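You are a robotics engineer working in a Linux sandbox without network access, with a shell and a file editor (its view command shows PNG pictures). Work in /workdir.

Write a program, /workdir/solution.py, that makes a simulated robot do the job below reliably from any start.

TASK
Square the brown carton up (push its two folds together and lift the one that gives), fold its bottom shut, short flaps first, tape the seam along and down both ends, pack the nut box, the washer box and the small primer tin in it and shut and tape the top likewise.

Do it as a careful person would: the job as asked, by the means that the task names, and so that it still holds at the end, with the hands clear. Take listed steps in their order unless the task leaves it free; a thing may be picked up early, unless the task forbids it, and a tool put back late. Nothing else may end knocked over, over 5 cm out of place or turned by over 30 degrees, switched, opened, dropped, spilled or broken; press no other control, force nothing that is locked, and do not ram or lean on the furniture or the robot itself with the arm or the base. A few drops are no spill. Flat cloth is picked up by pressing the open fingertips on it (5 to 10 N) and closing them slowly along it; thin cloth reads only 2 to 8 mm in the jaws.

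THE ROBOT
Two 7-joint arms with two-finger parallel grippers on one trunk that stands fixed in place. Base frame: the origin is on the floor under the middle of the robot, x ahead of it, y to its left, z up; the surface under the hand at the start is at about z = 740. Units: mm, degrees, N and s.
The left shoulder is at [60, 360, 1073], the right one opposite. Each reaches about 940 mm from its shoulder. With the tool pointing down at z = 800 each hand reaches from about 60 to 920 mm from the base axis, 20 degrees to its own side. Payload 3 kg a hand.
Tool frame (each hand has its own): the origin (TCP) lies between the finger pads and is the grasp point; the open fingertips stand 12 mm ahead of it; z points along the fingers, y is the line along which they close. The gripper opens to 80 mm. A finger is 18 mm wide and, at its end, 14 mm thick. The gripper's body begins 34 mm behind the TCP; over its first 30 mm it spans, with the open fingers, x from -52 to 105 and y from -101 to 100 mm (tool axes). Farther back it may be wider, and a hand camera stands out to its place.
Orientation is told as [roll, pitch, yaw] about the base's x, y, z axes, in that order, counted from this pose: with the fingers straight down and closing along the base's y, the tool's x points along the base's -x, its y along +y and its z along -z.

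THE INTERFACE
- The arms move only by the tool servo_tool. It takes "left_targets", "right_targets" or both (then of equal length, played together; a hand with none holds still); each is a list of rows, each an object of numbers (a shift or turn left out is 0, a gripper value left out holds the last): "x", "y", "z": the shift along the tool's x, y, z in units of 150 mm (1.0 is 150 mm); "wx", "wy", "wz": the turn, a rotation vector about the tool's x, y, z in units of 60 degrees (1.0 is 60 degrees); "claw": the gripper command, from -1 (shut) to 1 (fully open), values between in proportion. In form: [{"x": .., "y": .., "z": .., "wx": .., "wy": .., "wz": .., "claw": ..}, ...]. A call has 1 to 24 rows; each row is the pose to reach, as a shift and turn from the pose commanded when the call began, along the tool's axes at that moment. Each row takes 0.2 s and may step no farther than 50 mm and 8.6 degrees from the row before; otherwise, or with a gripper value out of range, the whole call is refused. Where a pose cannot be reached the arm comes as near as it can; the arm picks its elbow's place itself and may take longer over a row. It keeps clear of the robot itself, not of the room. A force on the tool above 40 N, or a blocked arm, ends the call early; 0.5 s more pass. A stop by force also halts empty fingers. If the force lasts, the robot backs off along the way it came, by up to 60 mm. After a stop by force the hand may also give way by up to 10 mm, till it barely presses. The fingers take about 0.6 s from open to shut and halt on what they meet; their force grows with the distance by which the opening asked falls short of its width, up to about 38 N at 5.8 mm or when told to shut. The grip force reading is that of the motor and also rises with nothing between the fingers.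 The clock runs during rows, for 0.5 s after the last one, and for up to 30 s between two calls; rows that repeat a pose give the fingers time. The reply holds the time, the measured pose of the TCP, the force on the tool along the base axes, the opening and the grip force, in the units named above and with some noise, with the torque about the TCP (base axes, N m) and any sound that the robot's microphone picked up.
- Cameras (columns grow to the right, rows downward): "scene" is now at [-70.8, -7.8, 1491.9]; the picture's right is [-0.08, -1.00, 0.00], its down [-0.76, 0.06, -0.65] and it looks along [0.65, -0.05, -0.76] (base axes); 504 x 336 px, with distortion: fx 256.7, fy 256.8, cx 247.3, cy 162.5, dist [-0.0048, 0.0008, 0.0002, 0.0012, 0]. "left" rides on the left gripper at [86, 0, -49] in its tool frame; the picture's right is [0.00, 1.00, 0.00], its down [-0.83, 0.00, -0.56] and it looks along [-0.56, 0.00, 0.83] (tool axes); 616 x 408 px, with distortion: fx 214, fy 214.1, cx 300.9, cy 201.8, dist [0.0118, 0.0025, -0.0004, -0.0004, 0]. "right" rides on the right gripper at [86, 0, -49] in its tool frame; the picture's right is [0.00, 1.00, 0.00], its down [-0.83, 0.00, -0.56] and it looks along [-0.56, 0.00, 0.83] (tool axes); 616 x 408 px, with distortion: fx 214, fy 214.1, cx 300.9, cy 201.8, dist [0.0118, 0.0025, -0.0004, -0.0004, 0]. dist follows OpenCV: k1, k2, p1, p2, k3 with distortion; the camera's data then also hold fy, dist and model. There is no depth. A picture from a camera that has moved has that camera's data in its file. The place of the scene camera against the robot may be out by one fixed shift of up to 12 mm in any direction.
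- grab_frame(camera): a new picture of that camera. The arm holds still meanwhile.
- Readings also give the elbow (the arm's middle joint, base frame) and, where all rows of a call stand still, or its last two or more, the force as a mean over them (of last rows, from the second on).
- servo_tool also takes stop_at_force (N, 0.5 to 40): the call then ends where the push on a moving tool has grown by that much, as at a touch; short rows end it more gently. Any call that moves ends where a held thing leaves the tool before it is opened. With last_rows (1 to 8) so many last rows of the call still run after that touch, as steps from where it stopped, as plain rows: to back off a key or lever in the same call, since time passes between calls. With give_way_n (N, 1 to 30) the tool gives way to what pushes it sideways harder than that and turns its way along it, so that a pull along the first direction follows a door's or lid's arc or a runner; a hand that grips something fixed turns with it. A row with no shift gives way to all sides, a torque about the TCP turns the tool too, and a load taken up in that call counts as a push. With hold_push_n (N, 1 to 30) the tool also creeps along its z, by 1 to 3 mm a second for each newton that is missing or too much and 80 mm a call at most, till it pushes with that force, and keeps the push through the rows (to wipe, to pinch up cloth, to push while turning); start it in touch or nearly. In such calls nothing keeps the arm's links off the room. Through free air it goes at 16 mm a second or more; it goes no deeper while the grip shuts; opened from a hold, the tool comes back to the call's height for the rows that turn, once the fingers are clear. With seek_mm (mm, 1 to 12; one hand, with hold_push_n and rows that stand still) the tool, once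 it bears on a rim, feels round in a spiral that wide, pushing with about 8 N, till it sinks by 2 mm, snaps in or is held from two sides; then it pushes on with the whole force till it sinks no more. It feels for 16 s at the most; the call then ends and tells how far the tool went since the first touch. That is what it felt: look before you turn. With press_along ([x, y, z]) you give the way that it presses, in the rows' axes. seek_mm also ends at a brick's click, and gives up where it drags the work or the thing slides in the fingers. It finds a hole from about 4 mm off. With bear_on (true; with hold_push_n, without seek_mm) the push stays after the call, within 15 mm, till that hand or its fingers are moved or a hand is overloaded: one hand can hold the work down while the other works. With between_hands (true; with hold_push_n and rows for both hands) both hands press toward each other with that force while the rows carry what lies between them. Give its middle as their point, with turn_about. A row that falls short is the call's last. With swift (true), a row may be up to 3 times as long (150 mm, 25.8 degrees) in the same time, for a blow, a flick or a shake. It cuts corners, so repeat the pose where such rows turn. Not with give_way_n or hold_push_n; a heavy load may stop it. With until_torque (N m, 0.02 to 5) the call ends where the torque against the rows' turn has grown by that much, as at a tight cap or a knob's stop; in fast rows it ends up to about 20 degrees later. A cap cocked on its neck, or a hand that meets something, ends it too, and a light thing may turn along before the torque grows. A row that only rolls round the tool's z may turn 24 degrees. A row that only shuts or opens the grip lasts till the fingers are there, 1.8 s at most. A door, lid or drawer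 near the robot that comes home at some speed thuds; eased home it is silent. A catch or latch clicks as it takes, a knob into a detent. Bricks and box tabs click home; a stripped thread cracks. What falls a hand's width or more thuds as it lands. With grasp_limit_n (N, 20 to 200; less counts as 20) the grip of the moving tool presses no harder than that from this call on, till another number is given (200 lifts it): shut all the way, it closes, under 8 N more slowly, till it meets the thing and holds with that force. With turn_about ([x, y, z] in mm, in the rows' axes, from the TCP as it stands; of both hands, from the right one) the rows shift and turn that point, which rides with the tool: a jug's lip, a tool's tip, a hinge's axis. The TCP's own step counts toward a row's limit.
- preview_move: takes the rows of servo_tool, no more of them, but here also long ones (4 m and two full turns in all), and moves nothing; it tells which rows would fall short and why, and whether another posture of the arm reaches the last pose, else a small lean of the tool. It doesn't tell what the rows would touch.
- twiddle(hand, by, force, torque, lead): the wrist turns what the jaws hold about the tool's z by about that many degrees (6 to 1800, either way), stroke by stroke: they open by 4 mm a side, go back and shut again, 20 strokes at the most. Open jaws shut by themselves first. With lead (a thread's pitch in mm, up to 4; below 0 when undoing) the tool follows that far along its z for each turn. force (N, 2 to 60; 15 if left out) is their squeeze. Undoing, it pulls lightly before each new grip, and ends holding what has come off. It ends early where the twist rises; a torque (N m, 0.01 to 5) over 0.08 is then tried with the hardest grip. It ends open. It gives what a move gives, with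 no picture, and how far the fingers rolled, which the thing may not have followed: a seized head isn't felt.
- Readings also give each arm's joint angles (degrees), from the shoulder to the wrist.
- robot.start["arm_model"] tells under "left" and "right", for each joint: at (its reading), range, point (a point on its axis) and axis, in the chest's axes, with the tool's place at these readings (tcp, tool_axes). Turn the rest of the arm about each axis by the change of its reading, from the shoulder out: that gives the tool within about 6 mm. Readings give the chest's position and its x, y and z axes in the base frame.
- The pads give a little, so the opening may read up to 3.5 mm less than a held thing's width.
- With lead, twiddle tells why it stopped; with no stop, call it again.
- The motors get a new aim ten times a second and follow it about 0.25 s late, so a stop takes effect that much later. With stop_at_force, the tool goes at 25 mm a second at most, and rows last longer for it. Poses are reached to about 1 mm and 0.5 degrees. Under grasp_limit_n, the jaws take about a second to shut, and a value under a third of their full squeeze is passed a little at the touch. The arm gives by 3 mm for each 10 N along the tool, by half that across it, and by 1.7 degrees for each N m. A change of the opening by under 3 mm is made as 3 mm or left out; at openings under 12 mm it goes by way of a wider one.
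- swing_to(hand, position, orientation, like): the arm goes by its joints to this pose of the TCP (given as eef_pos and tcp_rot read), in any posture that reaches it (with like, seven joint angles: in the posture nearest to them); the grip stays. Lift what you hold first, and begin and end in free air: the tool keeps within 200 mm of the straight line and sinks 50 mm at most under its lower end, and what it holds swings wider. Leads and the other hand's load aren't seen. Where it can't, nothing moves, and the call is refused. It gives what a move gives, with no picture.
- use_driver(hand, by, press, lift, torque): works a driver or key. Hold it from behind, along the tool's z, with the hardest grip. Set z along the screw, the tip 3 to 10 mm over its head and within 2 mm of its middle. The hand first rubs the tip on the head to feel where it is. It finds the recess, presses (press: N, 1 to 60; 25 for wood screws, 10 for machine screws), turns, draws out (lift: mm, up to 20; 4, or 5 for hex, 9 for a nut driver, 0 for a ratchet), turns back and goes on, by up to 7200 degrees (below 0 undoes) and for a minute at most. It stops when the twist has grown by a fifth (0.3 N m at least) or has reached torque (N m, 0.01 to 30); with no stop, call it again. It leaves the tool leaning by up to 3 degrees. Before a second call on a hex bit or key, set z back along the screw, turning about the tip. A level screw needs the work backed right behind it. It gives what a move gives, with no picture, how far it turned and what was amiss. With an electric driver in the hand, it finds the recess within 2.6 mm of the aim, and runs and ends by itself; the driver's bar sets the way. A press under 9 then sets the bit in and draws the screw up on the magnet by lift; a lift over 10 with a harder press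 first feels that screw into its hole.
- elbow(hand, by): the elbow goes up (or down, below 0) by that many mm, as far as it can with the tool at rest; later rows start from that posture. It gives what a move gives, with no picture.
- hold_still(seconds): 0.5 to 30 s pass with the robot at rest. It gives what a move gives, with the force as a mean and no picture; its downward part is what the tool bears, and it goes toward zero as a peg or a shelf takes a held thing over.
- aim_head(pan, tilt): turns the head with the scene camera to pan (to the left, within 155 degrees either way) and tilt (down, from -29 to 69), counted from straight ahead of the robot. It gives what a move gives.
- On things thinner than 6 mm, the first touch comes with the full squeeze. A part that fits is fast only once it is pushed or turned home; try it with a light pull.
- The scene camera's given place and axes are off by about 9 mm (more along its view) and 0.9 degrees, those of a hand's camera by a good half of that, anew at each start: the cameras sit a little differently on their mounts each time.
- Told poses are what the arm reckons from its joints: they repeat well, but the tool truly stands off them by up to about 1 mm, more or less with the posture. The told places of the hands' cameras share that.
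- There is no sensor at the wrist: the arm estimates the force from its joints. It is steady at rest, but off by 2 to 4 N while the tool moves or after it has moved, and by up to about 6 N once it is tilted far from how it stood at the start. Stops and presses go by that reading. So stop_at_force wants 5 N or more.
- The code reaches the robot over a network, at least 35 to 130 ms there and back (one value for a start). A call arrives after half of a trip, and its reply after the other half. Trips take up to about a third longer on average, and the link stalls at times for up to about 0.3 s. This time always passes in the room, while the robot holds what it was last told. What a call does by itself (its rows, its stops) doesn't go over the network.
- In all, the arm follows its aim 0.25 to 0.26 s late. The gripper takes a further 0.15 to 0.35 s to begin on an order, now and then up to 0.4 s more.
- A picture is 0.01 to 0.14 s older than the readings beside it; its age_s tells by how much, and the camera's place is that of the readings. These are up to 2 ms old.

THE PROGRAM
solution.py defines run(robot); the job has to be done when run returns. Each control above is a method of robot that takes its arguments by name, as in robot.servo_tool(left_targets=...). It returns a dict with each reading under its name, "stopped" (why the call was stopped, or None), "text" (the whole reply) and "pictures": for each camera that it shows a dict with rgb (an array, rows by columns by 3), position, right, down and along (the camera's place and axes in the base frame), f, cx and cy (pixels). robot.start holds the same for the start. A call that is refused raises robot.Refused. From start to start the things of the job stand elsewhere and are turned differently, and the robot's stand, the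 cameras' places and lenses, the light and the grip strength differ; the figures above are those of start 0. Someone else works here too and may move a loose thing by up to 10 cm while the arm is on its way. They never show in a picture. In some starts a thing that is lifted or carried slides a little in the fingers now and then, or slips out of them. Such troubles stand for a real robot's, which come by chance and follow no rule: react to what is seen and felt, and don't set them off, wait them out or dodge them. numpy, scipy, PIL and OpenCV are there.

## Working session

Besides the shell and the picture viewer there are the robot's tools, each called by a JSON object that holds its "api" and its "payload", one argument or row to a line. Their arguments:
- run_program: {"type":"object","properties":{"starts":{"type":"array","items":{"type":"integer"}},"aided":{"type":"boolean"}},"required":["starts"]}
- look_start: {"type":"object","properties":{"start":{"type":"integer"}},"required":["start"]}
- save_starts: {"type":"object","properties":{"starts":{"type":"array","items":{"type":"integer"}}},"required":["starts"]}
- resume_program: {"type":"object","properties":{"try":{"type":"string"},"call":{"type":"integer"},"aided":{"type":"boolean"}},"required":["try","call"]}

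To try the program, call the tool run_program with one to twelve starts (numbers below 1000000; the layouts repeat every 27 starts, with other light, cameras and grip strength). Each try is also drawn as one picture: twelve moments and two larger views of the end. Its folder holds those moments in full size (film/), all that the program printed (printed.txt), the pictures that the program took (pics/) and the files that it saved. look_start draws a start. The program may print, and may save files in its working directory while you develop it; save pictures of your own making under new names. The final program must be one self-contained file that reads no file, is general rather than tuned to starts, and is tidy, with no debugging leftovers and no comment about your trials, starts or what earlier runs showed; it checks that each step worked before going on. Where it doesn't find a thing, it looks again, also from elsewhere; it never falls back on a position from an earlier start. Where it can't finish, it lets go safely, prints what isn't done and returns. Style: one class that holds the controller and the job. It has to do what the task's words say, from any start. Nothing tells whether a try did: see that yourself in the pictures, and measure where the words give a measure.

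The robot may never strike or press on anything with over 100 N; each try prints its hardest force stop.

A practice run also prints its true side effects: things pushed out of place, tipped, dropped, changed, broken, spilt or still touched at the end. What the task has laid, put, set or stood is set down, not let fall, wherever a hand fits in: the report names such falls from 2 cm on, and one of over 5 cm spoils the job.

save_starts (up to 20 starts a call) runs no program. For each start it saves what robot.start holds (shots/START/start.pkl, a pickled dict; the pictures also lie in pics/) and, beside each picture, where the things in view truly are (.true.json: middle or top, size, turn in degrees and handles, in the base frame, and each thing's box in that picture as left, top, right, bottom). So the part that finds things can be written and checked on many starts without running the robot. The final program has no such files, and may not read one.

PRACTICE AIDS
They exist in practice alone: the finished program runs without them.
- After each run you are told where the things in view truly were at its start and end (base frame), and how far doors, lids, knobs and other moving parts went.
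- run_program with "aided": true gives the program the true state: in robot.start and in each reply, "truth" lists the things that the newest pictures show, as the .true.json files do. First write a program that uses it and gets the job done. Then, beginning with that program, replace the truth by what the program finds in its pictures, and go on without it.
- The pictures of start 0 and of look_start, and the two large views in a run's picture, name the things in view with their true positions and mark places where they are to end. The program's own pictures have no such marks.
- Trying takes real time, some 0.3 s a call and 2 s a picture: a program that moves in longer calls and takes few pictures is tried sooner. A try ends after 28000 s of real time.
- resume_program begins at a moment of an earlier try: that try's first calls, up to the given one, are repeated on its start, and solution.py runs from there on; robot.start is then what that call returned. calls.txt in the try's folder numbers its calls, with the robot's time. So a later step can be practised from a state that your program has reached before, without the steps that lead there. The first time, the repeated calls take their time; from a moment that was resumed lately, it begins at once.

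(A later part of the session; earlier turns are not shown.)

```bash
cd /workdir && ls && ls dev && cat dev/base.py && cat dev/lib2.py
```

```text
dev
pics
runs
shots
solution.py
start0
aik.py
base.py
e1.py
e10.py
e11.py
e2.py
e3.py
e4.py
e5.py
e6.py
e7.py
e8.py
e9.py
ik.py
k1.py
k2.py
k3.py
k4.py
lay.py
lib2.py
log.sh
mk.sh
p1.py
p10.py
p11.py
p2.py
p3.py
p4.py
p5.py
p6.py
p7.py
p8.py
p9.py
sheet.py
vis.py
import warnings; warnings.simplefilter('ignore')
import json, time
import numpy as np
import cv2
from scipy.spatial.transform import Rotation as Rot

R0 = np.diag([-1.0, 1.0, -1.0])
HANDS = ("left", "right")
np.set_printoptions(precision=1, suppress=True, linewidth=200)

def V(*a): return np.array(a, float)
def unit(v): v = np.asarray(v, float); return v / np.linalg.norm(v)
def rot(axis, deg): return Rot.from_rotvec(unit(axis) * np.radians(deg)).as_matrix()
X, Y, Z = np.eye(3)
def frame(z, x=None, y=None):
    z = unit(z)
    if x is not None:
        x = unit(np.asarray(x, float) - z * np.dot(x, z)); y = np.cross(z, x)
    else:
        y = unit(np.asarray(y, float) - z * np.dot(y, z)); x = np.cross(y, z)
    return np.column_stack([x, y, z])
def rpy(r): return Rot.from_euler("xyz", r, degrees=True).as_matrix() @ R0

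ARM = {'left': {'at': [10.9, 10.74, 4.7, 116.72, -1.11, 52.64, 16.13], 'range': [[-164.0, 164.0], [-99.0, 99.0], [-164.0, 164.0], [6.0, 174.0], [-164.0, 164.0], [-33.0, 179.0], [-209.0, 119.0]], 'point': [[60.0, 360.0, 0.0], [60.0, 360.0, 0.0], [117.8, 348.9, 310.5], [195.9, 326.9, 295.1], [537.3, 229.5, 127.4], [537.3, 229.5, 127.4], [621.8, 205.0, 20.3]], 'axis': [[0.0, 0.0, -1.0], [0.1891, 0.982, 0.0], [-0.183, 0.0352, -0.9825], [0.2675, 0.9634, -0.0153], [-0.7628, 0.2214, 0.6076], [0.2789, 0.9603, 0.0002], [0.0008, -0.0004, 1.0]], 'slides': [False, False, False, False, False, False, False], 'tcp': [621.7, 205.0, -79.7], 'tool_axes': [[-1.0, 0.0011, 0.0008], [0.0011, 1.0, 0.0004], [-0.0008, 0.0004, -1.0]]}, 'right': {'at': [5.58, -24.02, 4.6, 141.77, 2.13, 62.26, 8.78], 'range': [[-164.0, 164.0], [-99.0, 99.0], [-164.0, 164.0], [6.0, 174.0], [-164.0, 164.0], [-33.0, 179.0], [-209.0, 119.0]], 'point': [[60.0, -360.0, 0.0], [60.0, -360.0, 0.0], [-68.0, -372.5, 288.6], [6.1, -358.6, 322.1], [379.3, -297.8, 215.9], [379.3, -297.8, 215.9], [466.1, -284.3, 108.8]], 'axis': [[0.0, 0.0, 1.0], [-0.0972, 0.9953, 0.0], [-0.4052, -0.0396, 0.9134], [-0.1698, 0.9849, -0.0327], [0.8742, 0.1353, -0.4664], [-0.1528, 0.9883, 0.0002], [-0.0011, 0.0, -1.0]], 'slides': [False, False, False, False, False, False, False], 'tcp': [466.0, -284.3, 8.8], 'tool_axes': [[-1.0, -0.0002, 0.0011], [-0.0002, 1.0, 0.0], [-0.0011, 0.0, -1.0]]}}
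class Fault(Exception): pass
class Base:
    strict = True
    mute = ("gun",)
    def __init__(self, robot):
        self.robot = robot
        self.r = robot.start
        self.cmd = {}
        self.truth = {}
        self.note(robot.start)
        self.sync()
    def note(self, r):
        if "left_eef_pos" in r: self.r = r
        if r.get("truth"):
            th = r["truth"]
            if isinstance(th, dict): th = th.get("things", [])
            for t in th: self.truth[t["name"]] = dict(t, t=r.get("time_s"))
        return r
    def pose(self, h): return np.array(self.r[h + "_eef_pos"], float), rpy(self.r[h + "_tcp_rot"])
    def force(self, h): return np.array(self.r[h + "_contact_force"], float)
    def sync(self, hands=HANDS):
        for h in hands: self.cmd[h] = self.pose(h)
    def show(self, tag="", hands=HANDS):
        r = self.r
        s = f"[{r['time_s']:.1f}] {tag}"
        for h in hands:
            s += f"\n    {h[0]} p{V(*r[h+'_eef_pos'])} e{self.pose(h)[0]-self.cmd[h][0]} r{V(*r[h+'_tcp_rot'])} F{V(*r[h+'_contact_force'])} T{r[h+'_ft_torque']} o{r[h+'_opening']} g{r[h+'_grip_force']} q{[round(a) for a in r[h+'_joint angles']]}"
        known = ("time_s", "left_", "right_", "chest", "head")
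        extra = [l for l in r["text"].split("\n") if l.strip() and not l.startswith(known) and "joints allow" not in l and not l.startswith("stopped in row")]
        if r.get("stopped"): s += f"\n    STOPPED {r['stopped'][:110]}"
        if extra: s += "\n    " + " | ".join(extra)[:600]
        print(s)
    def row(self, h, p, R, opening=None):
        p0, Rc = self.cmd[h]
        d = Rc.T @ (p - p0) / 150.0
        w = Rot.from_matrix(Rc.T @ R).as_rotvec(degrees=True) / 60.0
        row = dict(zip(("x", "y", "z", "wx", "wy", "wz"), map(float, [*d, *w])))
        if opening is not None: row["claw"] = float(np.clip(opening / 40.0 - 1, -1, 1))
        return row
    def move(self, left=None, right=None, step=40.0, turn=7.5, opening=None, **kw):
        """left/right: a pose or a list of poses (p, R); both lists equally long."""
        ways = {h: ([w] if isinstance(w, tuple) else list(w)) for h, w in (("left", left), ("right", right)) if w is not None}
        n = max(len(w) for w in ways.values())
        fine = {h: [] for h in ways}
        last = {h: self.cmd[h] for h in ways}
        for i in range(n):
            k = 1; seg = {}
            for h, w in ways.items():
                p, R = w[min(i, len(w) - 1)]
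                p = last[h][0] if p is None else np.asarray(p, float)
                R = last[h][1] if R is None else R
                rv = Rot.from_matrix(last[h][1].T @ R).as_rotvec()
                k = max(k, int(np.ceil(np.linalg.norm(p - last[h][0]) / step - 1e-6)), int(np.ceil(np.degrees(np.linalg.norm(rv)) / turn - 1e-6)))
                seg[h] = (p, R, rv)
            for h, (p, R, rv) in seg.items():
                for j in range(1, k + 1):
                    fine[h].append((last[h][0] + (p - last[h][0]) * j / k, last[h][1] @ Rot.from_rotvec(rv * j / k).as_matrix()))
                last[h] = (p, R)
        total = len(next(iter(fine.values())))
        for a in range(0, total, 24):
            args = {}
            for h in fine:
                o = opening.get(h) if isinstance(opening, dict) else opening
                args[h + "_targets"] = [self.row(h, p, R, o) for p, R in fine[h][a:a + 24]]
            r = self.note(self.robot.servo_tool(**args, **kw))
            if self.strict and ("out of reach" in r["text"] or (r["stopped"] and "stop_at_force" not in kw)):
                self.show("FAULT"); self.state("fault", ("scene", "left", "right"), True); raise Fault()
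            if r["stopped"] or "out of reach" in r["text"] or any(k in kw for k in ("give_way_n", "hold_push_n")):
                self.sync(list(fine))
                if r["stopped"]: return r
            else:
                for h in fine: self.cmd[h] = fine[h][a:a + 24][-1]
        return r
    def go(self, h, p=None, R=None, **kw): return self.move(**{h: (p, R)}, **kw)
    def grip(self, h, opening, **kw): return self.move(**{h: [self.cmd[h]] * 2}, opening=opening, **kw)
    def swing(self, h, p, R, like=None):
        o = Rot.from_matrix(R @ R0.T).as_euler("xyz", degrees=True)
        kw = {} if like is None else dict(like=[float(a) for a in like])
        r = self.note(self.robot.swing_to(hand=h, position=[float(a) for a in p], orientation=[float(a) for a in o], **kw))
        self.sync([h]); return r
    def snap(self, cam, name=None):
        r = self.note(self.robot.grab_frame(camera=cam))
        pic = r["pictures"][cam]
        if name:
            cv2.imwrite(name + ".png", pic["rgb"][:, :, ::-1])
            json.dump({k: np.asarray(v).tolist() for k, v in pic.items() if k != "rgb"} | {"truth": r.get("truth")}, open(name + ".json", "w"))
        return pic
    def cam_pose(self, at, target, xhint):
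        """Tool pose that puts the hand camera at `at`, looking at `target`."""
        along = unit(np.asarray(target, float) - at)
        C = frame(along, x=xhint)
        R = C @ rot(Y, 34.1)
        return np.asarray(at, float) - R @ V(86, 0, -49), R
    def state(self, tag="", cams=("scene",), save=False):
        seen = {}
        for cam in cams:
            r = self.robot.grab_frame(camera=cam); self.note(r)
            for t in r.get("truth") or []: seen[t["name"]] = t
            if save:
                pic = r["pictures"][cam]; name = tag.replace(" ", "_") + "_" + cam[0]
                cv2.imwrite(name + ".png", pic["rgb"][:, :, ::-1])
                json.dump({k: np.asarray(v).tolist() for k, v in pic.items() if k != "rgb"} | {"truth": r.get("truth")}, open(name + ".json", "w"))
        ang = " ".join(f"{''.join(w[0] for w in k.split()[2:4]).upper()}={t['now']:.0f}" for k, t in sorted(seen.items(), key=lambda a: a[0].split()[::-1]) if "now" in t)
        oth = " ".join(f"{k.split()[-1]}:{[int(a) for a in t.get('centre', t.get('top'))]} y{t.get('yaw')} t{t.get('tilt')}" for k, t in seen.items() if "now" not in t and not any(w in k for w in ("box", "tin", "leaflet", *self.mute)))
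        print(f"   TRUE {tag}: {ang} | {oth}")
        return seen
    def fk(self, h, q):
        m = ARM[h]; R = np.eye(3); t = V(0, 0, 1073); pts = []; ax = []
        for a, p, th in zip(np.array(m["axis"]), np.array(m["point"]), np.radians(q - np.array(m["at"]))):
            pts.append(R @ p + t); ax.append(R @ a)
            Ri = cv2.Rodrigues(a * th)[0]
            t = R @ (p - Ri @ p) + t; R = R @ Ri
        return R @ V(*m["tcp"]) + t, R @ np.array(m["tool_axes"]).T, np.array(pts), np.array(ax)
    def ik(self, h, p, R):
        lo, hi = np.array(ARM[h]["range"]).T; mid, half = (lo + hi) / 2, (hi - lo) / 2
        w = p - 210 * R[:, 2] - ARM[h]["point"][0]; best = None
        for q5 in (0, 110, -110):
            sign = ARM[h]["axis"][0][2]
            q = V(sign * np.degrees(np.arctan2(w[1], w[0])), 20, 0, 110, q5, 70, -45)
            T = self.fk(h, q)[1]
            x = Rot.align_vectors(T[:, 2], R[:, 2])[0].apply(R[:, 0])
            q[6] = np.clip(q[6] + sign * np.degrees(np.arctan2(x @ T[:, 1], x @ T[:, 0])), lo[6], hi[6])
            for k in range(60):
                P, T, pts, ax = self.fk(h, q)
                e = np.r_[(p - P) / 300, cv2.Rodrigues(R @ T.T)[0].ravel()]
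                J = np.vstack([np.cross(ax, P - pts).T / 300, ax.T])
                Ji = J.T @ np.linalg.inv(J @ J.T + 1e-3 * np.eye(6))
                s = (q - mid) / half
                g = -0.25 * (s ** 5 + V(0, 0, 0.25, 0, 0, 0, 0) * s) * (k < 50)
                d = Ji @ e + g - Ji @ J @ g
                q = np.clip(q + np.degrees(d) * min(1, 0.25 / (np.abs(d).max() + 1e-9)), lo, hi)
            cost = 100 * np.linalg.norm(e) + np.sum(s ** 6) + 0.75 * s[2] ** 2
            if best is None or cost < best[0]: best = cost, q
        return best[1]
    def reach(self, h, pose):
        q = self.ik(h, *pose)
        try: r = self.swing(h, *pose, like=q)
        except self.robot.Refused as e:
            print("swing refused", h, e, q, self.r[h + "_joint angles"], pose[0]); r = self.move(**{h: pose})
        if r["stopped"] or np.abs(q - r[h + "_joint angles"]).max() > 30: print("swing", h, q, r[h + "_joint angles"], r["stopped"])
        if r["stopped"] and self.strict: self.state("fault", ("scene", "left", "right"), True); raise Fault()
        return r
def cs(a): return np.cos(np.radians(a)), np.sin(np.radians(a))
def line(b, tag, cams=("scene",), save=True, q=False):
    r = b.r
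    print(f"[{r['time_s']:.0f}] {tag} FL{b.force('left')} FR{b.force('right')}", f"qL{[round(a) for a in r['left_joint angles']]} qR{[round(a) for a in r['right_joint angles']]}" if q else "",
          *[l[:110] for l in r["text"].split("\n") if l.strip() and not l.startswith(("time_s", "left_", "right_", "chest", "head", "stops so")) and "joints allow" not in l])
    if cams: return b.state(tag, cams, save)
def open_tube(b, over=150):
    C = b.truth["brown carton"]; c = V(*C["centre"]); c[2] = 740
    u = rot(Z, C["yaw"]) @ X; n = rot(Z, C["yaw"]) @ Y
    RL = frame(-Z, x=-u); RR = frame(-Z, x=-n)
    def poses(a, sq=None, lift=0):
        c_, s = cs(a)
        base = c + np.interp(a, [20, 60], [0, 50]) * u + 3.3 * Z
        if sq is None: sq = np.interp(a, [2, 7, 15, 35], [11, 11, 5, 0])
        Rr = rot(n, np.interp(a, [10, 50, 75, 115], [11, 5, 1.5, -2])) @ RR
        r = 170 - np.interp(a, [15, 35, 80, 92, 110, 130], [0, 3, 3, 4, 4, 1]) + lift
        pr = base + 120 * u + r * (c_ * u + s * Z) - sq * u - np.interp(a, [2, 20], [1.2, 0]) * Z - Rr @ V(0, -40, 12.4)
        Rl = rot(n, -8) @ RL
        if a <= 60: pl = base - 120 * u + (sq - 2.5 * s) * u + np.interp(a, [10, 20], [-1.5, 0.5]) * Z - Rl @ V(-9, 0, 12.4)
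        else: pl = base - 120 * u + 70 * (c_ * u + s * Z) + 3.3 * (c_ * Z - s * u) - Rl @ V(-52, 0, -44)
        return (pl, Rl), (pr, Rr)
    L, R = poses(2, -8)
    b.move(left=[(L[0] + 80 * Z, L[1]), (L[0] + 20 * Z, L[1])], right=[(R[0] + 80 * Z, R[1]), (R[0] + 20 * Z, R[1])], opening=dict(left=50, right=80))
    b.move(left=L, right=R, step=7); line(b, "down", ())
    L, R = poses(2); b.move(left=L, right=R, step=4); line(b, "squeeze", ())
    def to(a0, a):
        P = [poses(x) for x in np.linspace(a0, a, max(3, int(abs(a - a0) / 3)))]
        b.move(left=[p[0] for p in P], right=[p[1] for p in P], step=12); line(b, f"a{a}", ("right",))
    to(2, 20); to(20, 60); to(60, 80); to(80, 92)
    L = b.cmd["left"]
    b.move(left=[(L[0] - 10 * u, L[1]), (L[0] - 20 * u + 50 * Z, L[1]), (L[0] - 220 * u + 150 * Z, L[1])]); line(b, "alone", ("left",))
    b.move(right=[poses(a)[1] for a in np.linspace(92, over, 15)]); line(b, "over", ("left",))
    b.move(right=[poses(a, lift=np.interp(a, [85, 110, 130], [15, 7, 0]))[1] for a in np.linspace(over, 85, 15)])
    b.go("right", b.cmd["right"][0] + 60 * Z); line(b, "rest", ("left", "scene"))
def wall_pose(at, inward, xdir, gam):
    """fingertips on a wall; gam>0 leans the camera toward the wall"""
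    R = frame(inward, x=xdir) @ rot(Y, -gam)
    return at - inward * (11 * cs(gam)[0] + 9 * abs(cs(gam)[1])) + xdir * 11 * cs(gam)[1], R
def stand_up(b, goal, yaw1):
    C = b.truth["brown carton"]; m0 = V(*C["centre"]); m0[2] = 740 + 88.3; yaw0 = C["yaw"]
    def hands(m, yaw, pitch, gap):
        K = rot(Z, yaw) @ rot(X, -pitch); out = {}
        for h, sg in (("left", -1), ("right", 1)):
            p, R = wall_pose(V(sg * (123.3 + gap), 0, 15), -sg * X, cs(40)[0] * Z - cs(40)[1] * Y, 15)
            out[h] = (m + K @ p, K @ R)
        return out
    def path(W, **kw):
        P = [hands(*w) for w in W]
        return b.move(left=[p["left"] for p in P], right=[p["right"] for p in P], **kw)
    path([(m0 + 200 * Z, yaw0, 0, 70), (m0, yaw0, 0, 60)], opening=60); line(b, "beside", ("left",), q=True)
    path([(m0, yaw0, 0, -5)], step=8); line(b, "hold", ("scene",), q=True)
    m1 = np.r_[goal, 740 + 137.3]
    def at(a):
        m = m0 + (m1 - m0) * a / 90; m[2] = 740 + 88.3 * cs(a)[0] + 137.3 * cs(a)[1] + 12
        return m, yaw0 + (yaw1 - yaw0) * a / 90, a, -5
    path([at(a) for a in np.linspace(0, 90, 16)], step=25); line(b, "turned", ("scene",), q=True)
    path([(m1, yaw1, 90, -5), (m1, yaw1, 90, 5), (m1, yaw1, 90, 15)], step=5)
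    path([(m1, yaw1, 90, 60), (m1 + 200 * Z, yaw1, 60, 60)]); line(b, "stood", ("scene", "left", "right"), q=True)
def tip_on(at, normal, R, opening=0.0):
    k = np.clip(-(normal @ R) / 0.12, -1, 1)
    return at - R @ V(9 * k[0], (opening / 2 + 14) * k[1], 12.4), R
def true_carton(b, cams=("scene", "left", "right")):
    for cam in cams:
        t = {t["name"]: t for t in b.robot.grab_frame(camera=cam)["truth"]}
        if "brown carton inside" in t:
            I = t["brown carton inside"]; return V(*I["top"]), I["yaw"]
def flap_point(m, out, half, height, a, r):
    c, s = cs(a); N = c * out + s * Z
    return m + half * out + height * Z + r * (c * Z - s * out) + 3.3 * N, N
def turn_carton(b, m0, yaw0, m1, yaw1):
    def P(k, up=0):
        u = rot(Z, yaw0 + (yaw1 - yaw0) * k) @ X; d = np.cross(Z, u)
        return m0 + (m1 - m0) * k - 86.6 * d + (123 + up) * Z, frame(-Z, x=-u)
    u = rot(Z, yaw1) @ X; d = np.cross(Z, u)
    b.reach('left', (m1 + 200 * d + 220 * Z, rot(u, -25) @ frame(-Z, x=d))); b.reach('right', P(0, 90))
    b.move(right=[P(0, 80), P(0, 30), P(0)], opening=60)
    b.grip("right", 0); b.move(right=[P(k) for k in np.linspace(0, 1, 12)]); b.grip("right", 50); b.move(right=P(1, 70)); line(b, "yawed", ("left",), q=True)
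def fold_short(b, m, u, over=128):
    d = np.cross(Z, u)
    def P(sg, a, back=0, up=0):
        R = rot(d, sg * np.interp(a, [0, 20, 50, 70, 95, 125], [0, 10, 28, 38, 38, 32])) @ frame(-Z, x=-d)
        at, N = flap_point(m + 26 * d, sg * u, 120, 47, a, np.interp(a, [40, 60, 90, 125], [72, 58, 50, 42]))
        p, R = tip_on(at, N, R)
        return p + back * sg * u + up * Z, R
    def path(W, **kw): return b.move(left=[P(-1, *w) for w in W], right=[P(1, *w) for w in W], **kw)
    b.reach('left', P(-1, 0, 50, 90)); b.reach('right', P(1, 0, 50, 90))
    path([(0, 30, 70), (0, 30, 0), (0, 8, 0)], opening=0); line(b, "s_pre", ("scene",), q=True)
    for a0, a1 in ((0, 50), (50, 90), (90, over)):
        path([(a,) for a in np.linspace(a0, a1, 9)]); line(b, f"s{a1}", ("scene", "right"), q=True)
    path([(100,), (85,), (70, 4, 10), (60, 8, 40), (60, 20, 110)]); line(b, "s_free", ("scene", "right"))
def fold_long(b, m, u):
    d = np.cross(Z, u)
    def G(a, back=0, up=0):
        K = rot(u, a); c, s = cs(68)
        return m + 85 * d + (50.5 + up) * Z + K @ (-(106 + back) * u + 1.6 * d + 72 * Z), K @ frame(s * u - c * Z, x=Z)
    def F(a, back=0, up=0):
        R = rot(u, 48) @ frame(-Z, x=d)
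        at, N = flap_point(m + 15 * u, -d, 85, 50.5, a, np.interp(a, [0, 30, 55, 90], [80, 62, 56, 56]))
        p, R = tip_on(at, N, R)
        return p - back * d + up * Z, R
    b.reach('left', G(0, 60, 70))
    b.move(left=[G(0, 50), G(0)], opening=36); line(b, "g_pre", ("left",), q=True)
    b.grip("left", 0); line(b, "g", ("left",))
    R = rot(u, 26) @ frame(-Z, x=d)
    def H(h): return tip_on(m + (50.3 + h) * Z, Z, R)
    b.reach('right', H(140)); b.move(right=[H(120), H(55)], opening=80); line(b, "h_pre", ("left",))
    b.move(right=H(-4), step=8); line(b, "h", ("right", "left"), q=True)
    for a0, a1 in ((0, 20), (20, 45)):
        b.move(left=[G(a) for a in np.linspace(a0, a1, 8)]); line(b, f"l{a1}", ("left", "right"), q=True)
    b.move(right=[(H(0)[0] + 30 * Z, R), (H(130)[0], R), F(0, 50, 90), F(0, 30), F(0, 8)], opening=60); line(b, "r_pre", ("left",), q=True)
    for a0, a1 in ((0, 30), (30, 95)):
        b.move(right=[F(a) for a in np.linspace(a0, a1, 10)]); line(b, f"r{a1}", ("left",), q=True)
    b.move(left=[G(a) for a in np.linspace(45, 70, 6)]); line(b, "l70", ("left", "right"), q=True)
    b.move(right=[F(*w) for w in [(75, 0, 3), (60, 0, 6), (45, 10, 10), (45, 60, 80)]])
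    b.move(left=[G(a) for a in np.linspace(70, 35, 6)]); b.grip("left", 36); b.move(left=[G(35, 50), G(20, 60, 80)]); line(b, "l_free", ("scene", "right", "left"))
ROLLER = V(-179.5, -32.5, 0)
def gun_pose(c, T, phi):
    R = frame(np.cross(T, Z), x=cs(phi)[0] * T + cs(phi)[1] * Z)
    return c - R @ ROLLER, R
def take_gun(b):
    b.state("gun"); g = b.truth["red tape gun"]; G = rot(Z, g["yaw"]); h = V(*g["handles"][0]) + G @ V(55, 0, 0)
    b.reach("right", (h + 250 * Z, G @ R0))
    b.move(right=[(h + 60 * Z, G @ R0), (h, G @ R0)], opening=45); b.grip("right", 0)
    b.go("right", h + 250 * Z, step=25); line(b, "gun", ("right",), q=True)
def press_long(b, m, u):
    d = np.cross(Z, u); R = frame(-Z, x=-u)
    def P(h, s=0): return m - 92 * u + s * d + (53.8 + 12.4 + h) * Z, R
    b.reach("left", P(150, 60)); b.move(left=[P(120, 5), P(80, 5)], opening=80)
    b.move(left=P(35), step=10); line(b, "p35", ("left",))
    b.move(left=[P(20), P(-6)], opening=56, step=8); line(b, "p0", ("left",), q=True)
def carton(b, near):
    m, yaw = true_carton(b); yaw = near + (yaw - near + 90) % 180 - 90
    return V(m[0], m[1], 876.5 if m[2] > 880 else 793.8), yaw, rot(Z, yaw) @ X
def flip(b, m0, yaw0, m1, yaw1):
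    def hands(a, gap, up=0):
        K = rot(Z, yaw0 + (yaw1 - yaw0) * a / 180) @ rot(Y, a); m = m0 + (m1 - m0) * a / 180; out = {}
        m[2] = 740 + abs(cs(a)[0]) * 95.4 + abs(cs(a)[1]) * 123.3 + up
        for h, sg in (("left", 1), ("right", -1)):
            p, R = wall_pose(V(0, sg * (88.3 + gap), 24), -sg * Y, -Z, np.interp(a, [0, 90, 180], [-12, 0, 16]))
            out[h] = (m + K @ p, K @ R)
        return out
    def path(W, **kw):
        P = [hands(*w) for w in W]
        return b.move(left=[p["left"] for p in P], right=[p["right"] for p in P], **kw)
    for h, P in hands(0, 50, 120).items(): b.reach(h, P)
    path([(0, 25, 60), (0, 15, 0)], opening=70)
    def ln(tag):
        line(b, tag, ("scene",)); print("   ", *[(Rot.from_matrix(b.cmd[h][1].T @ b.pose(h)[1]).as_rotvec(degrees=True), np.round(b.pose(h)[1].T @ b.r[h + "_ft_torque"], 2).tolist()) for h in HANDS])
    path([(0, -6)], step=8); ln("f_hold")
    path([(0, -6, 12)], step=8); ln("f_lift")
    for a0, a1 in ((0, 45), (45, 90), (90, 135), (135, 180)):
        path([(a, -6, 10) for a in np.linspace(a0, a1, 8)], step=25); ln(f"f{a1}")
    path([(180, -6), (180, 5), (180, 15)], step=5)
    path([(180, 20, 40), (180, 60, 160)]); line(b, "f_done", ("scene", "left", "right"), q=True)
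def pack(b, m, u):
    d = np.cross(Z, u)
    for name, size, floor in (("small primer tin", (54, 54, 40), 3.3), ("nut box", (85, 52, 38), 3.3), ("washer box", (75, 48, 32), 41.3)):
        t = b.truth[name]; c = V(*t["centre"]); c[2] = 740 + size[2] - 12
        if "tin" in name: x, x1, lean, at, off = -d, -d, 18, 44, 0
        else:
            x = rot(Z, t["yaw"]) @ X; x *= np.sign(x @ V(1, 0.6, 0)); x1, lean, at, off = d, 0, -26, 9
        R = frame(-Z, x=x) @ rot(Y, -lean); R1 = frame(-Z, x=x1) @ rot(Y, -lean); p = c + off * x
        b.reach("left", (V(p[0], p[1], 1000), R)); b.move(left=[(p + 50 * Z, R), (p, R)], opening=78); b.grip("left", 0); line(b, "k_grip", ("left",))
        p1 = m + at * d; p1[2] = c[2] + floor
        b.move(left=[(V(p[0], p[1], 985), R), (V(p1[0], p1[1], 985), R1)]); line(b, "k_over_" + name[:3], ("left",), q=True)
        b.move(left=(p1 + 90 * Z, R1), step=15); line(b, "k_in", ("left",))
        b.move(left=(p1 + 1 * Z, R1), step=15); line(b, "k_down_" + name[:3], ("left",), q=True)
        b.grip("left", 72); b.move(left=(V(p1[0], p1[1], 1000), R1), step=30); s = line(b, "k_out_" + name[:3], ("left",))
        print({k: (v["centre"], v["yaw"], v["tilt"]) for k, v in s.items() if k.endswith(("box", "tin"))})
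def tape(b, m, u, held=None):
    d = np.cross(Z, u); T = -u
    def C(s, h, phi, side=0): return gun_pose(m + s * u + side * d + (53.8 + h) * Z, T, phi)
    def ln(tag, cams=()): line(b, tag, cams); p, R = b.pose("right"); r = p + R @ ROLLER - m; print("   roller", V(r @ u, r @ d, r[2] - 53.8), [round(a) for a in b.r["right_joint angles"]])
    if held: h, G = held
    else:
        g = dict(b.truth["red tape gun"]); G = rot(Z, g["yaw"]); h = V(*g["handles"][0]) + G @ V(55, 0, 0)
        b.reach("right", (h + 250 * Z, G @ R0))
        press_long(b, m, u)
        take_gun(b)
    b.move(right=[(V(600, -600, 950), None), C(30, -100, 90, -220), C(60, 30, 90, -150), C(100, 30, 95), C(148, 25, 92), C(146, -55, 95)])
    b.move(right=C(131, -55, 96), step=5); ln("t_touch")
    b.move(right=[C(130, 0, 96)] + [C(123.3 + 7 * cs(a)[0], 7 * cs(a)[1], 96) for a in (30, 60, 90)] + [C(50, 7, 95)], step=10); ln("t_50")
    b.go("left", b.cmd["left"][0] + 40 * Z - 20 * u)
    R = rot(u, -35) @ frame(-Z, x=d)
    def H(h): return tip_on(m + 50 * u + 62 * d + (53.8 + h) * Z, Z, R)
    b.go("left", b.cmd["left"][0] + 160 * d); b.reach("left", H(40)); b.move(left=H(-9), step=10, opening=76); ln("hold")
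    b.move(right=[C(-40, 7, 65), C(-110, 6, 30)], step=15); ln("t_end", ("scene",))
    b.move(right=[C(-121, 6, 25)] + [C(-123.3 - 11.5 * cs(a)[1], -4 + 10 * cs(a)[0], 20) for a in (30, 60, 90)], step=8); ln("t_c2", ("scene",))
    b.move(right=C(-133, -15, 18), step=8); ln("t_15", ("scene",))
    b.move(right=C(-132, -35, 15), step=8); ln("t_35", ("scene",))
    b.move(right=C(-131, -55, 15), step=8); ln("t_down", ("scene",))
    b.move(right=[C(-131, -55, a) for a in (25, 35, 45, 51)], step=15); ln("cut", ("scene",))
    b.move(right=[C(-150, -55, 48), C(-150, 30, 70, -170)])
    b.go("left", b.cmd["left"][0] + 80 * Z)
    b.move(right=[C(-100, -80, 80, -260), (h + 130 * Z, G @ R0)]); b.move(right=[(h + 20 * Z, None)]); b.go("right", h, step=6); b.grip("right", 45); b.go("right", h + 150 * Z); line(b, "gun_back", ("right", "scene"))
```

```bash
cd /workdir && cat dev/p8.py dev/p10.py dev/mk.sh dev/log.sh dev/sheet.py dev/vis.py dev/lay.py; ls runs | tail -20
```

```text
def run(robot):
    b = Base(robot)
    b.reach("right", (V(650, -560, 1020), R0)); b.reach("left", (V(680, 130, 1020), R0)); b.state("survey", ("scene", "left", "right"), True)
    open_tube(b, 128)
    stand_up(b, V(600, -230), -84)
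    m, yaw, u = carton(b, -84)
    fold_short(b, m, u)
    turn_carton(b, m, yaw, V(625, -230, m[2]), 2)
    m, yaw, u = carton(b, 0)
    fold_long(b, m, u)
    m, yaw, u = carton(b, 0)
    tape(b, m, u)
def run(robot):
    b = Base(robot)
    b.truth.update({"nut box": dict(centre=[702, 14, 759], yaw=-88), "washer box": dict(centre=[828, 53, 756], yaw=-174), "small primer tin": dict(centre=[629, 113, 760], yaw=0)})
    m, yaw, u = carton(b, 0)
    flip(b, m, yaw, V(600, -220, 0), 0)
    m, yaw, u = carton(b, 0); assert m[2] < 800
    turn_carton(b, m, yaw, V(570, -200, m[2]), -80)
    m, yaw, u = carton(b, -75)
    b.reach("right", b.cam_pose(m + 260 * u + 150 * Z, m + 100 * u, -Z)); line(b, "end_wall", ("right",))
    b.reach("left", b.cam_pose(m - 260 * u + 150 * Z, m - 100 * u, -Z)); line(b, "end_wall", ("left",))
    pack(b, m, u)
#!/bin/bash
# builds solution.py from the given dev files and pads the printed tail
cd /workdir
cat "$@" > solution.py
cat >> solution.py <<'EOT'

_run = run
def run(robot):
    try:
        _run(robot)
    except Fault:
        pass
    except Exception:
        import traceback; print(traceback.format_exc()[-900:])
    finally:
        print("\n" * 2500)
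EOT
date
#!/bin/bash
cd /workdir; R=$(ls -d runs/* | tail -1); grep . $R/printed.txt | sed 's/[A-Z][BT]=-\?0 //g; s/ tNone//; s/BW=[0-9]* //; s/\(LW=[0-9]* \)RW=[0-9]* /\1/; s/, /,/g; s/\[ */[/g; s/  */ /g' | cut -c1-${1:-260}; echo $R $(tail -1 $R/calls.txt) $(date +%T)
import sys, os
from PIL import Image, ImageDraw
# usage: sheet.py out cols scale file...   (hand pictures are turned upright; file@l,t,r,b crops)
out, cols, sc = sys.argv[1], int(sys.argv[2]), float(sys.argv[3])
ims=[]
for f in sys.argv[4:]:
    crop=None
    if '@' in f: f,c=f.split('@'); crop=[int(a) for a in c.split(',')]
    if not os.path.exists(f): continue
    im=Image.open(f).convert('RGB')
    if im.size==(616,408): im=im.rotate(180)
    if crop: im=im.crop(crop)
    im=im.resize((int(im.width*sc),int(im.height*sc)),Image.LANCZOS)
    ImageDraw.Draw(im).text((3,3),os.path.basename(f)[:-4],fill=(255,255,0),stroke_width=1,stroke_fill=(0,0,0))
    ims.append(im)
w=max(i.width for i in ims); h=max(i.height for i in ims)
W=Image.new('RGB',(w*cols,h*((len(ims)+cols-1)//cols)))
for i,im in enumerate(ims): W.paste(im,((i%cols)*w,(i//cols)*h))
W.save(out)
import json, numpy as np, cv2
def load(path):
    path=path[:-4] if path.endswith('.png') else path
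    c=json.load(open(path+'.json')); c['rgb']=cv2.imread(path+'.png')[:,:,::-1].copy()
    for k in ('position','right','down','along','dist'): c[k]=np.array(c[k],float)
    return c
def project(c,P):
    P=np.asarray(P,float)-c['position']
    z=P@c['along']; z=np.where(z>1,z,np.nan); x=P@c['right']/z; y=P@c['down']/z
    k1,k2,p1,p2,k3=c['dist']; r2=x*x+y*y; s=1+k1*r2+k2*r2*r2+k3*r2**3
    xd=x*s+2*p1*x*y+p2*(r2+2*x*x); yd=y*s+p1*(r2+2*y*y)+2*p2*x*y
    return np.stack([c['f']*xd+c['cx'],c['fy']*yd+c['cy']],-1)
def ray(c,uv):
    K=np.array([[c['f'],0,c['cx']],[0,c['fy'],c['cy']],[0,0,1]])
    n=cv2.undistortPoints(np.array(uv,float).reshape(-1,1,2),K,c['dist']).reshape(-1,2)
    return n[:,:1]*c['right']+n[:,1:]*c['down']+c['along']
def rectify(c,o,u,v,ur,vr,s,grid=None):
    a=np.arange(ur[0],ur[1],1/s); b=np.arange(vr[1],vr[0],-1/s)
    P=np.asarray(o,float)+a[None,:,None]*np.asarray(u,float)+b[:,None,None]*np.asarray(v,float)
    uv=np.nan_to_num(project(c,P),nan=-10).astype(np.float32)
    im=cv2.remap(c['rgb'],uv[...,0],uv[...,1],cv2.INTER_CUBIC)
    if grid:
        ov=im.copy()
        for g in np.arange(np.ceil(ur[0]/grid)*grid,ur[1],grid):
            x=int(round((g-ur[0])*s)); cv2.line(ov,(x,0),(x,im.shape[0]),(0,255,255),1); cv2.putText(im,f'{g:.0f}',(x+2,12),0,0.4,(255,255,0))
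        for g in np.arange(np.ceil(vr[0]/grid)*grid,vr[1],grid):
            y=int(round((vr[1]-g)*s)); cv2.line(ov,(0,y),(im.shape[1],y),(0,255,255),1); cv2.putText(im,f'{g:.0f}',(2,y-2),0,0.4,(255,255,0))
        im=cv2.addWeighted(im,0.75,ov,0.25,0)
    return im
def save(p,im): cv2.imwrite(p,np.ascontiguousarray(im[:,:,::-1]) if im.ndim==3 else im)
import json,glob,pickle,numpy as np
def layout(s):
    T={}
    for f in glob.glob(f'/workdir/shots/{s}/pics/*.true.json'):
        for t in json.load(open(f))['things']: T[t['name']]=t
    if 'brown carton' not in T:
        w=T['brown carton back wall']; n=-np.array(w['axis']); u=np.array([n[1],-n[0],0])
        T['brown carton']=dict(centre=(np.array(w['pivot'])-290*u).tolist(),yaw=np.degrees(np.arctan2(u[1],u[0])))
    return T
if __name__=='__main__':
    import cv2
    W=np.full((5*300,6*330,3),255,np.uint8)
    for s in range(27):
        T=layout(s); ox,oy=(s%6)*330,(s//6)*300
        def px(p): return (int(ox+125-p[1]/4.2),int(oy+295-p[0]/4.2))
        def rect(c,yaw,a0,a1,b0,b1,col):
            u=np.array([np.cos(np.radians(yaw)),np.sin(np.radians(yaw))]); v=np.array([-u[1],u[0]])
            cv2.polylines(W,[np.array([px(np.array(c[:2])+a*u+b*v) for a,b in((a0,b0),(a1,b0),(a1,b1),(a0,b1))])],True,col,1,cv2.LINE_AA)
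        for x in range(200,1001,200): cv2.line(W,px((x,450)),px((x,-800)),(230,230,230))
        for y in range(-800,401,200): cv2.line(W,px((0,y)),px((1100,y)),(230,230,230) if y else (180,180,180))
        for k,col in (('nut box',(255,0,0)),('washer box',(0,180,200)),('small primer tin',(0,150,0)),('red tape gun',(0,0,255)),('carton leaflet',(0,0,0))):
            if k in T: t=T[k]; a,b=t['size'][:2]; rect(t['centre'],t['yaw'],-a/2,a/2,-b/2,b/2,col)
        t=T['brown carton']; rect(t['centre'],t['yaw'],-120,290,-137,137,(0,90,160))
        for y in (360,-360): cv2.circle(W,px((60,y)),6,(0,0,0))
        cv2.putText(W,str(s),(ox+5,oy+40),0,0.6,(0,0,0))
        if 'carton leaflet' in T:
            L=T['carton leaflet']; a=np.radians(L['yaw']); R=np.array([[np.cos(a),np.sin(a)],[-np.sin(a),np.cos(a)]])
            print(s,L['centre'][:2],L['yaw'],*[f"{k.split()[-2][:3]}{(R@(np.array(T[k]['centre'][:2])-L['centre'][:2])).round().astype(int).tolist()}{T[k]['yaw']-L['yaw']:.0f}" for k in ('brown carton','red tape gun','nut box','washer box','small primer tin') if k in T])
    cv2.imwrite('/workdir/pics/a.png',W)
023_start6
024_start6
025_start6
026_start6
027_start6
028_start6
029_start6
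030_start6
031_start6
032_start6
033_start7
034_start7
035_start7
036_start7
037_start7
038_start7
039_start7
040_start7
041_start7
042_start7
```

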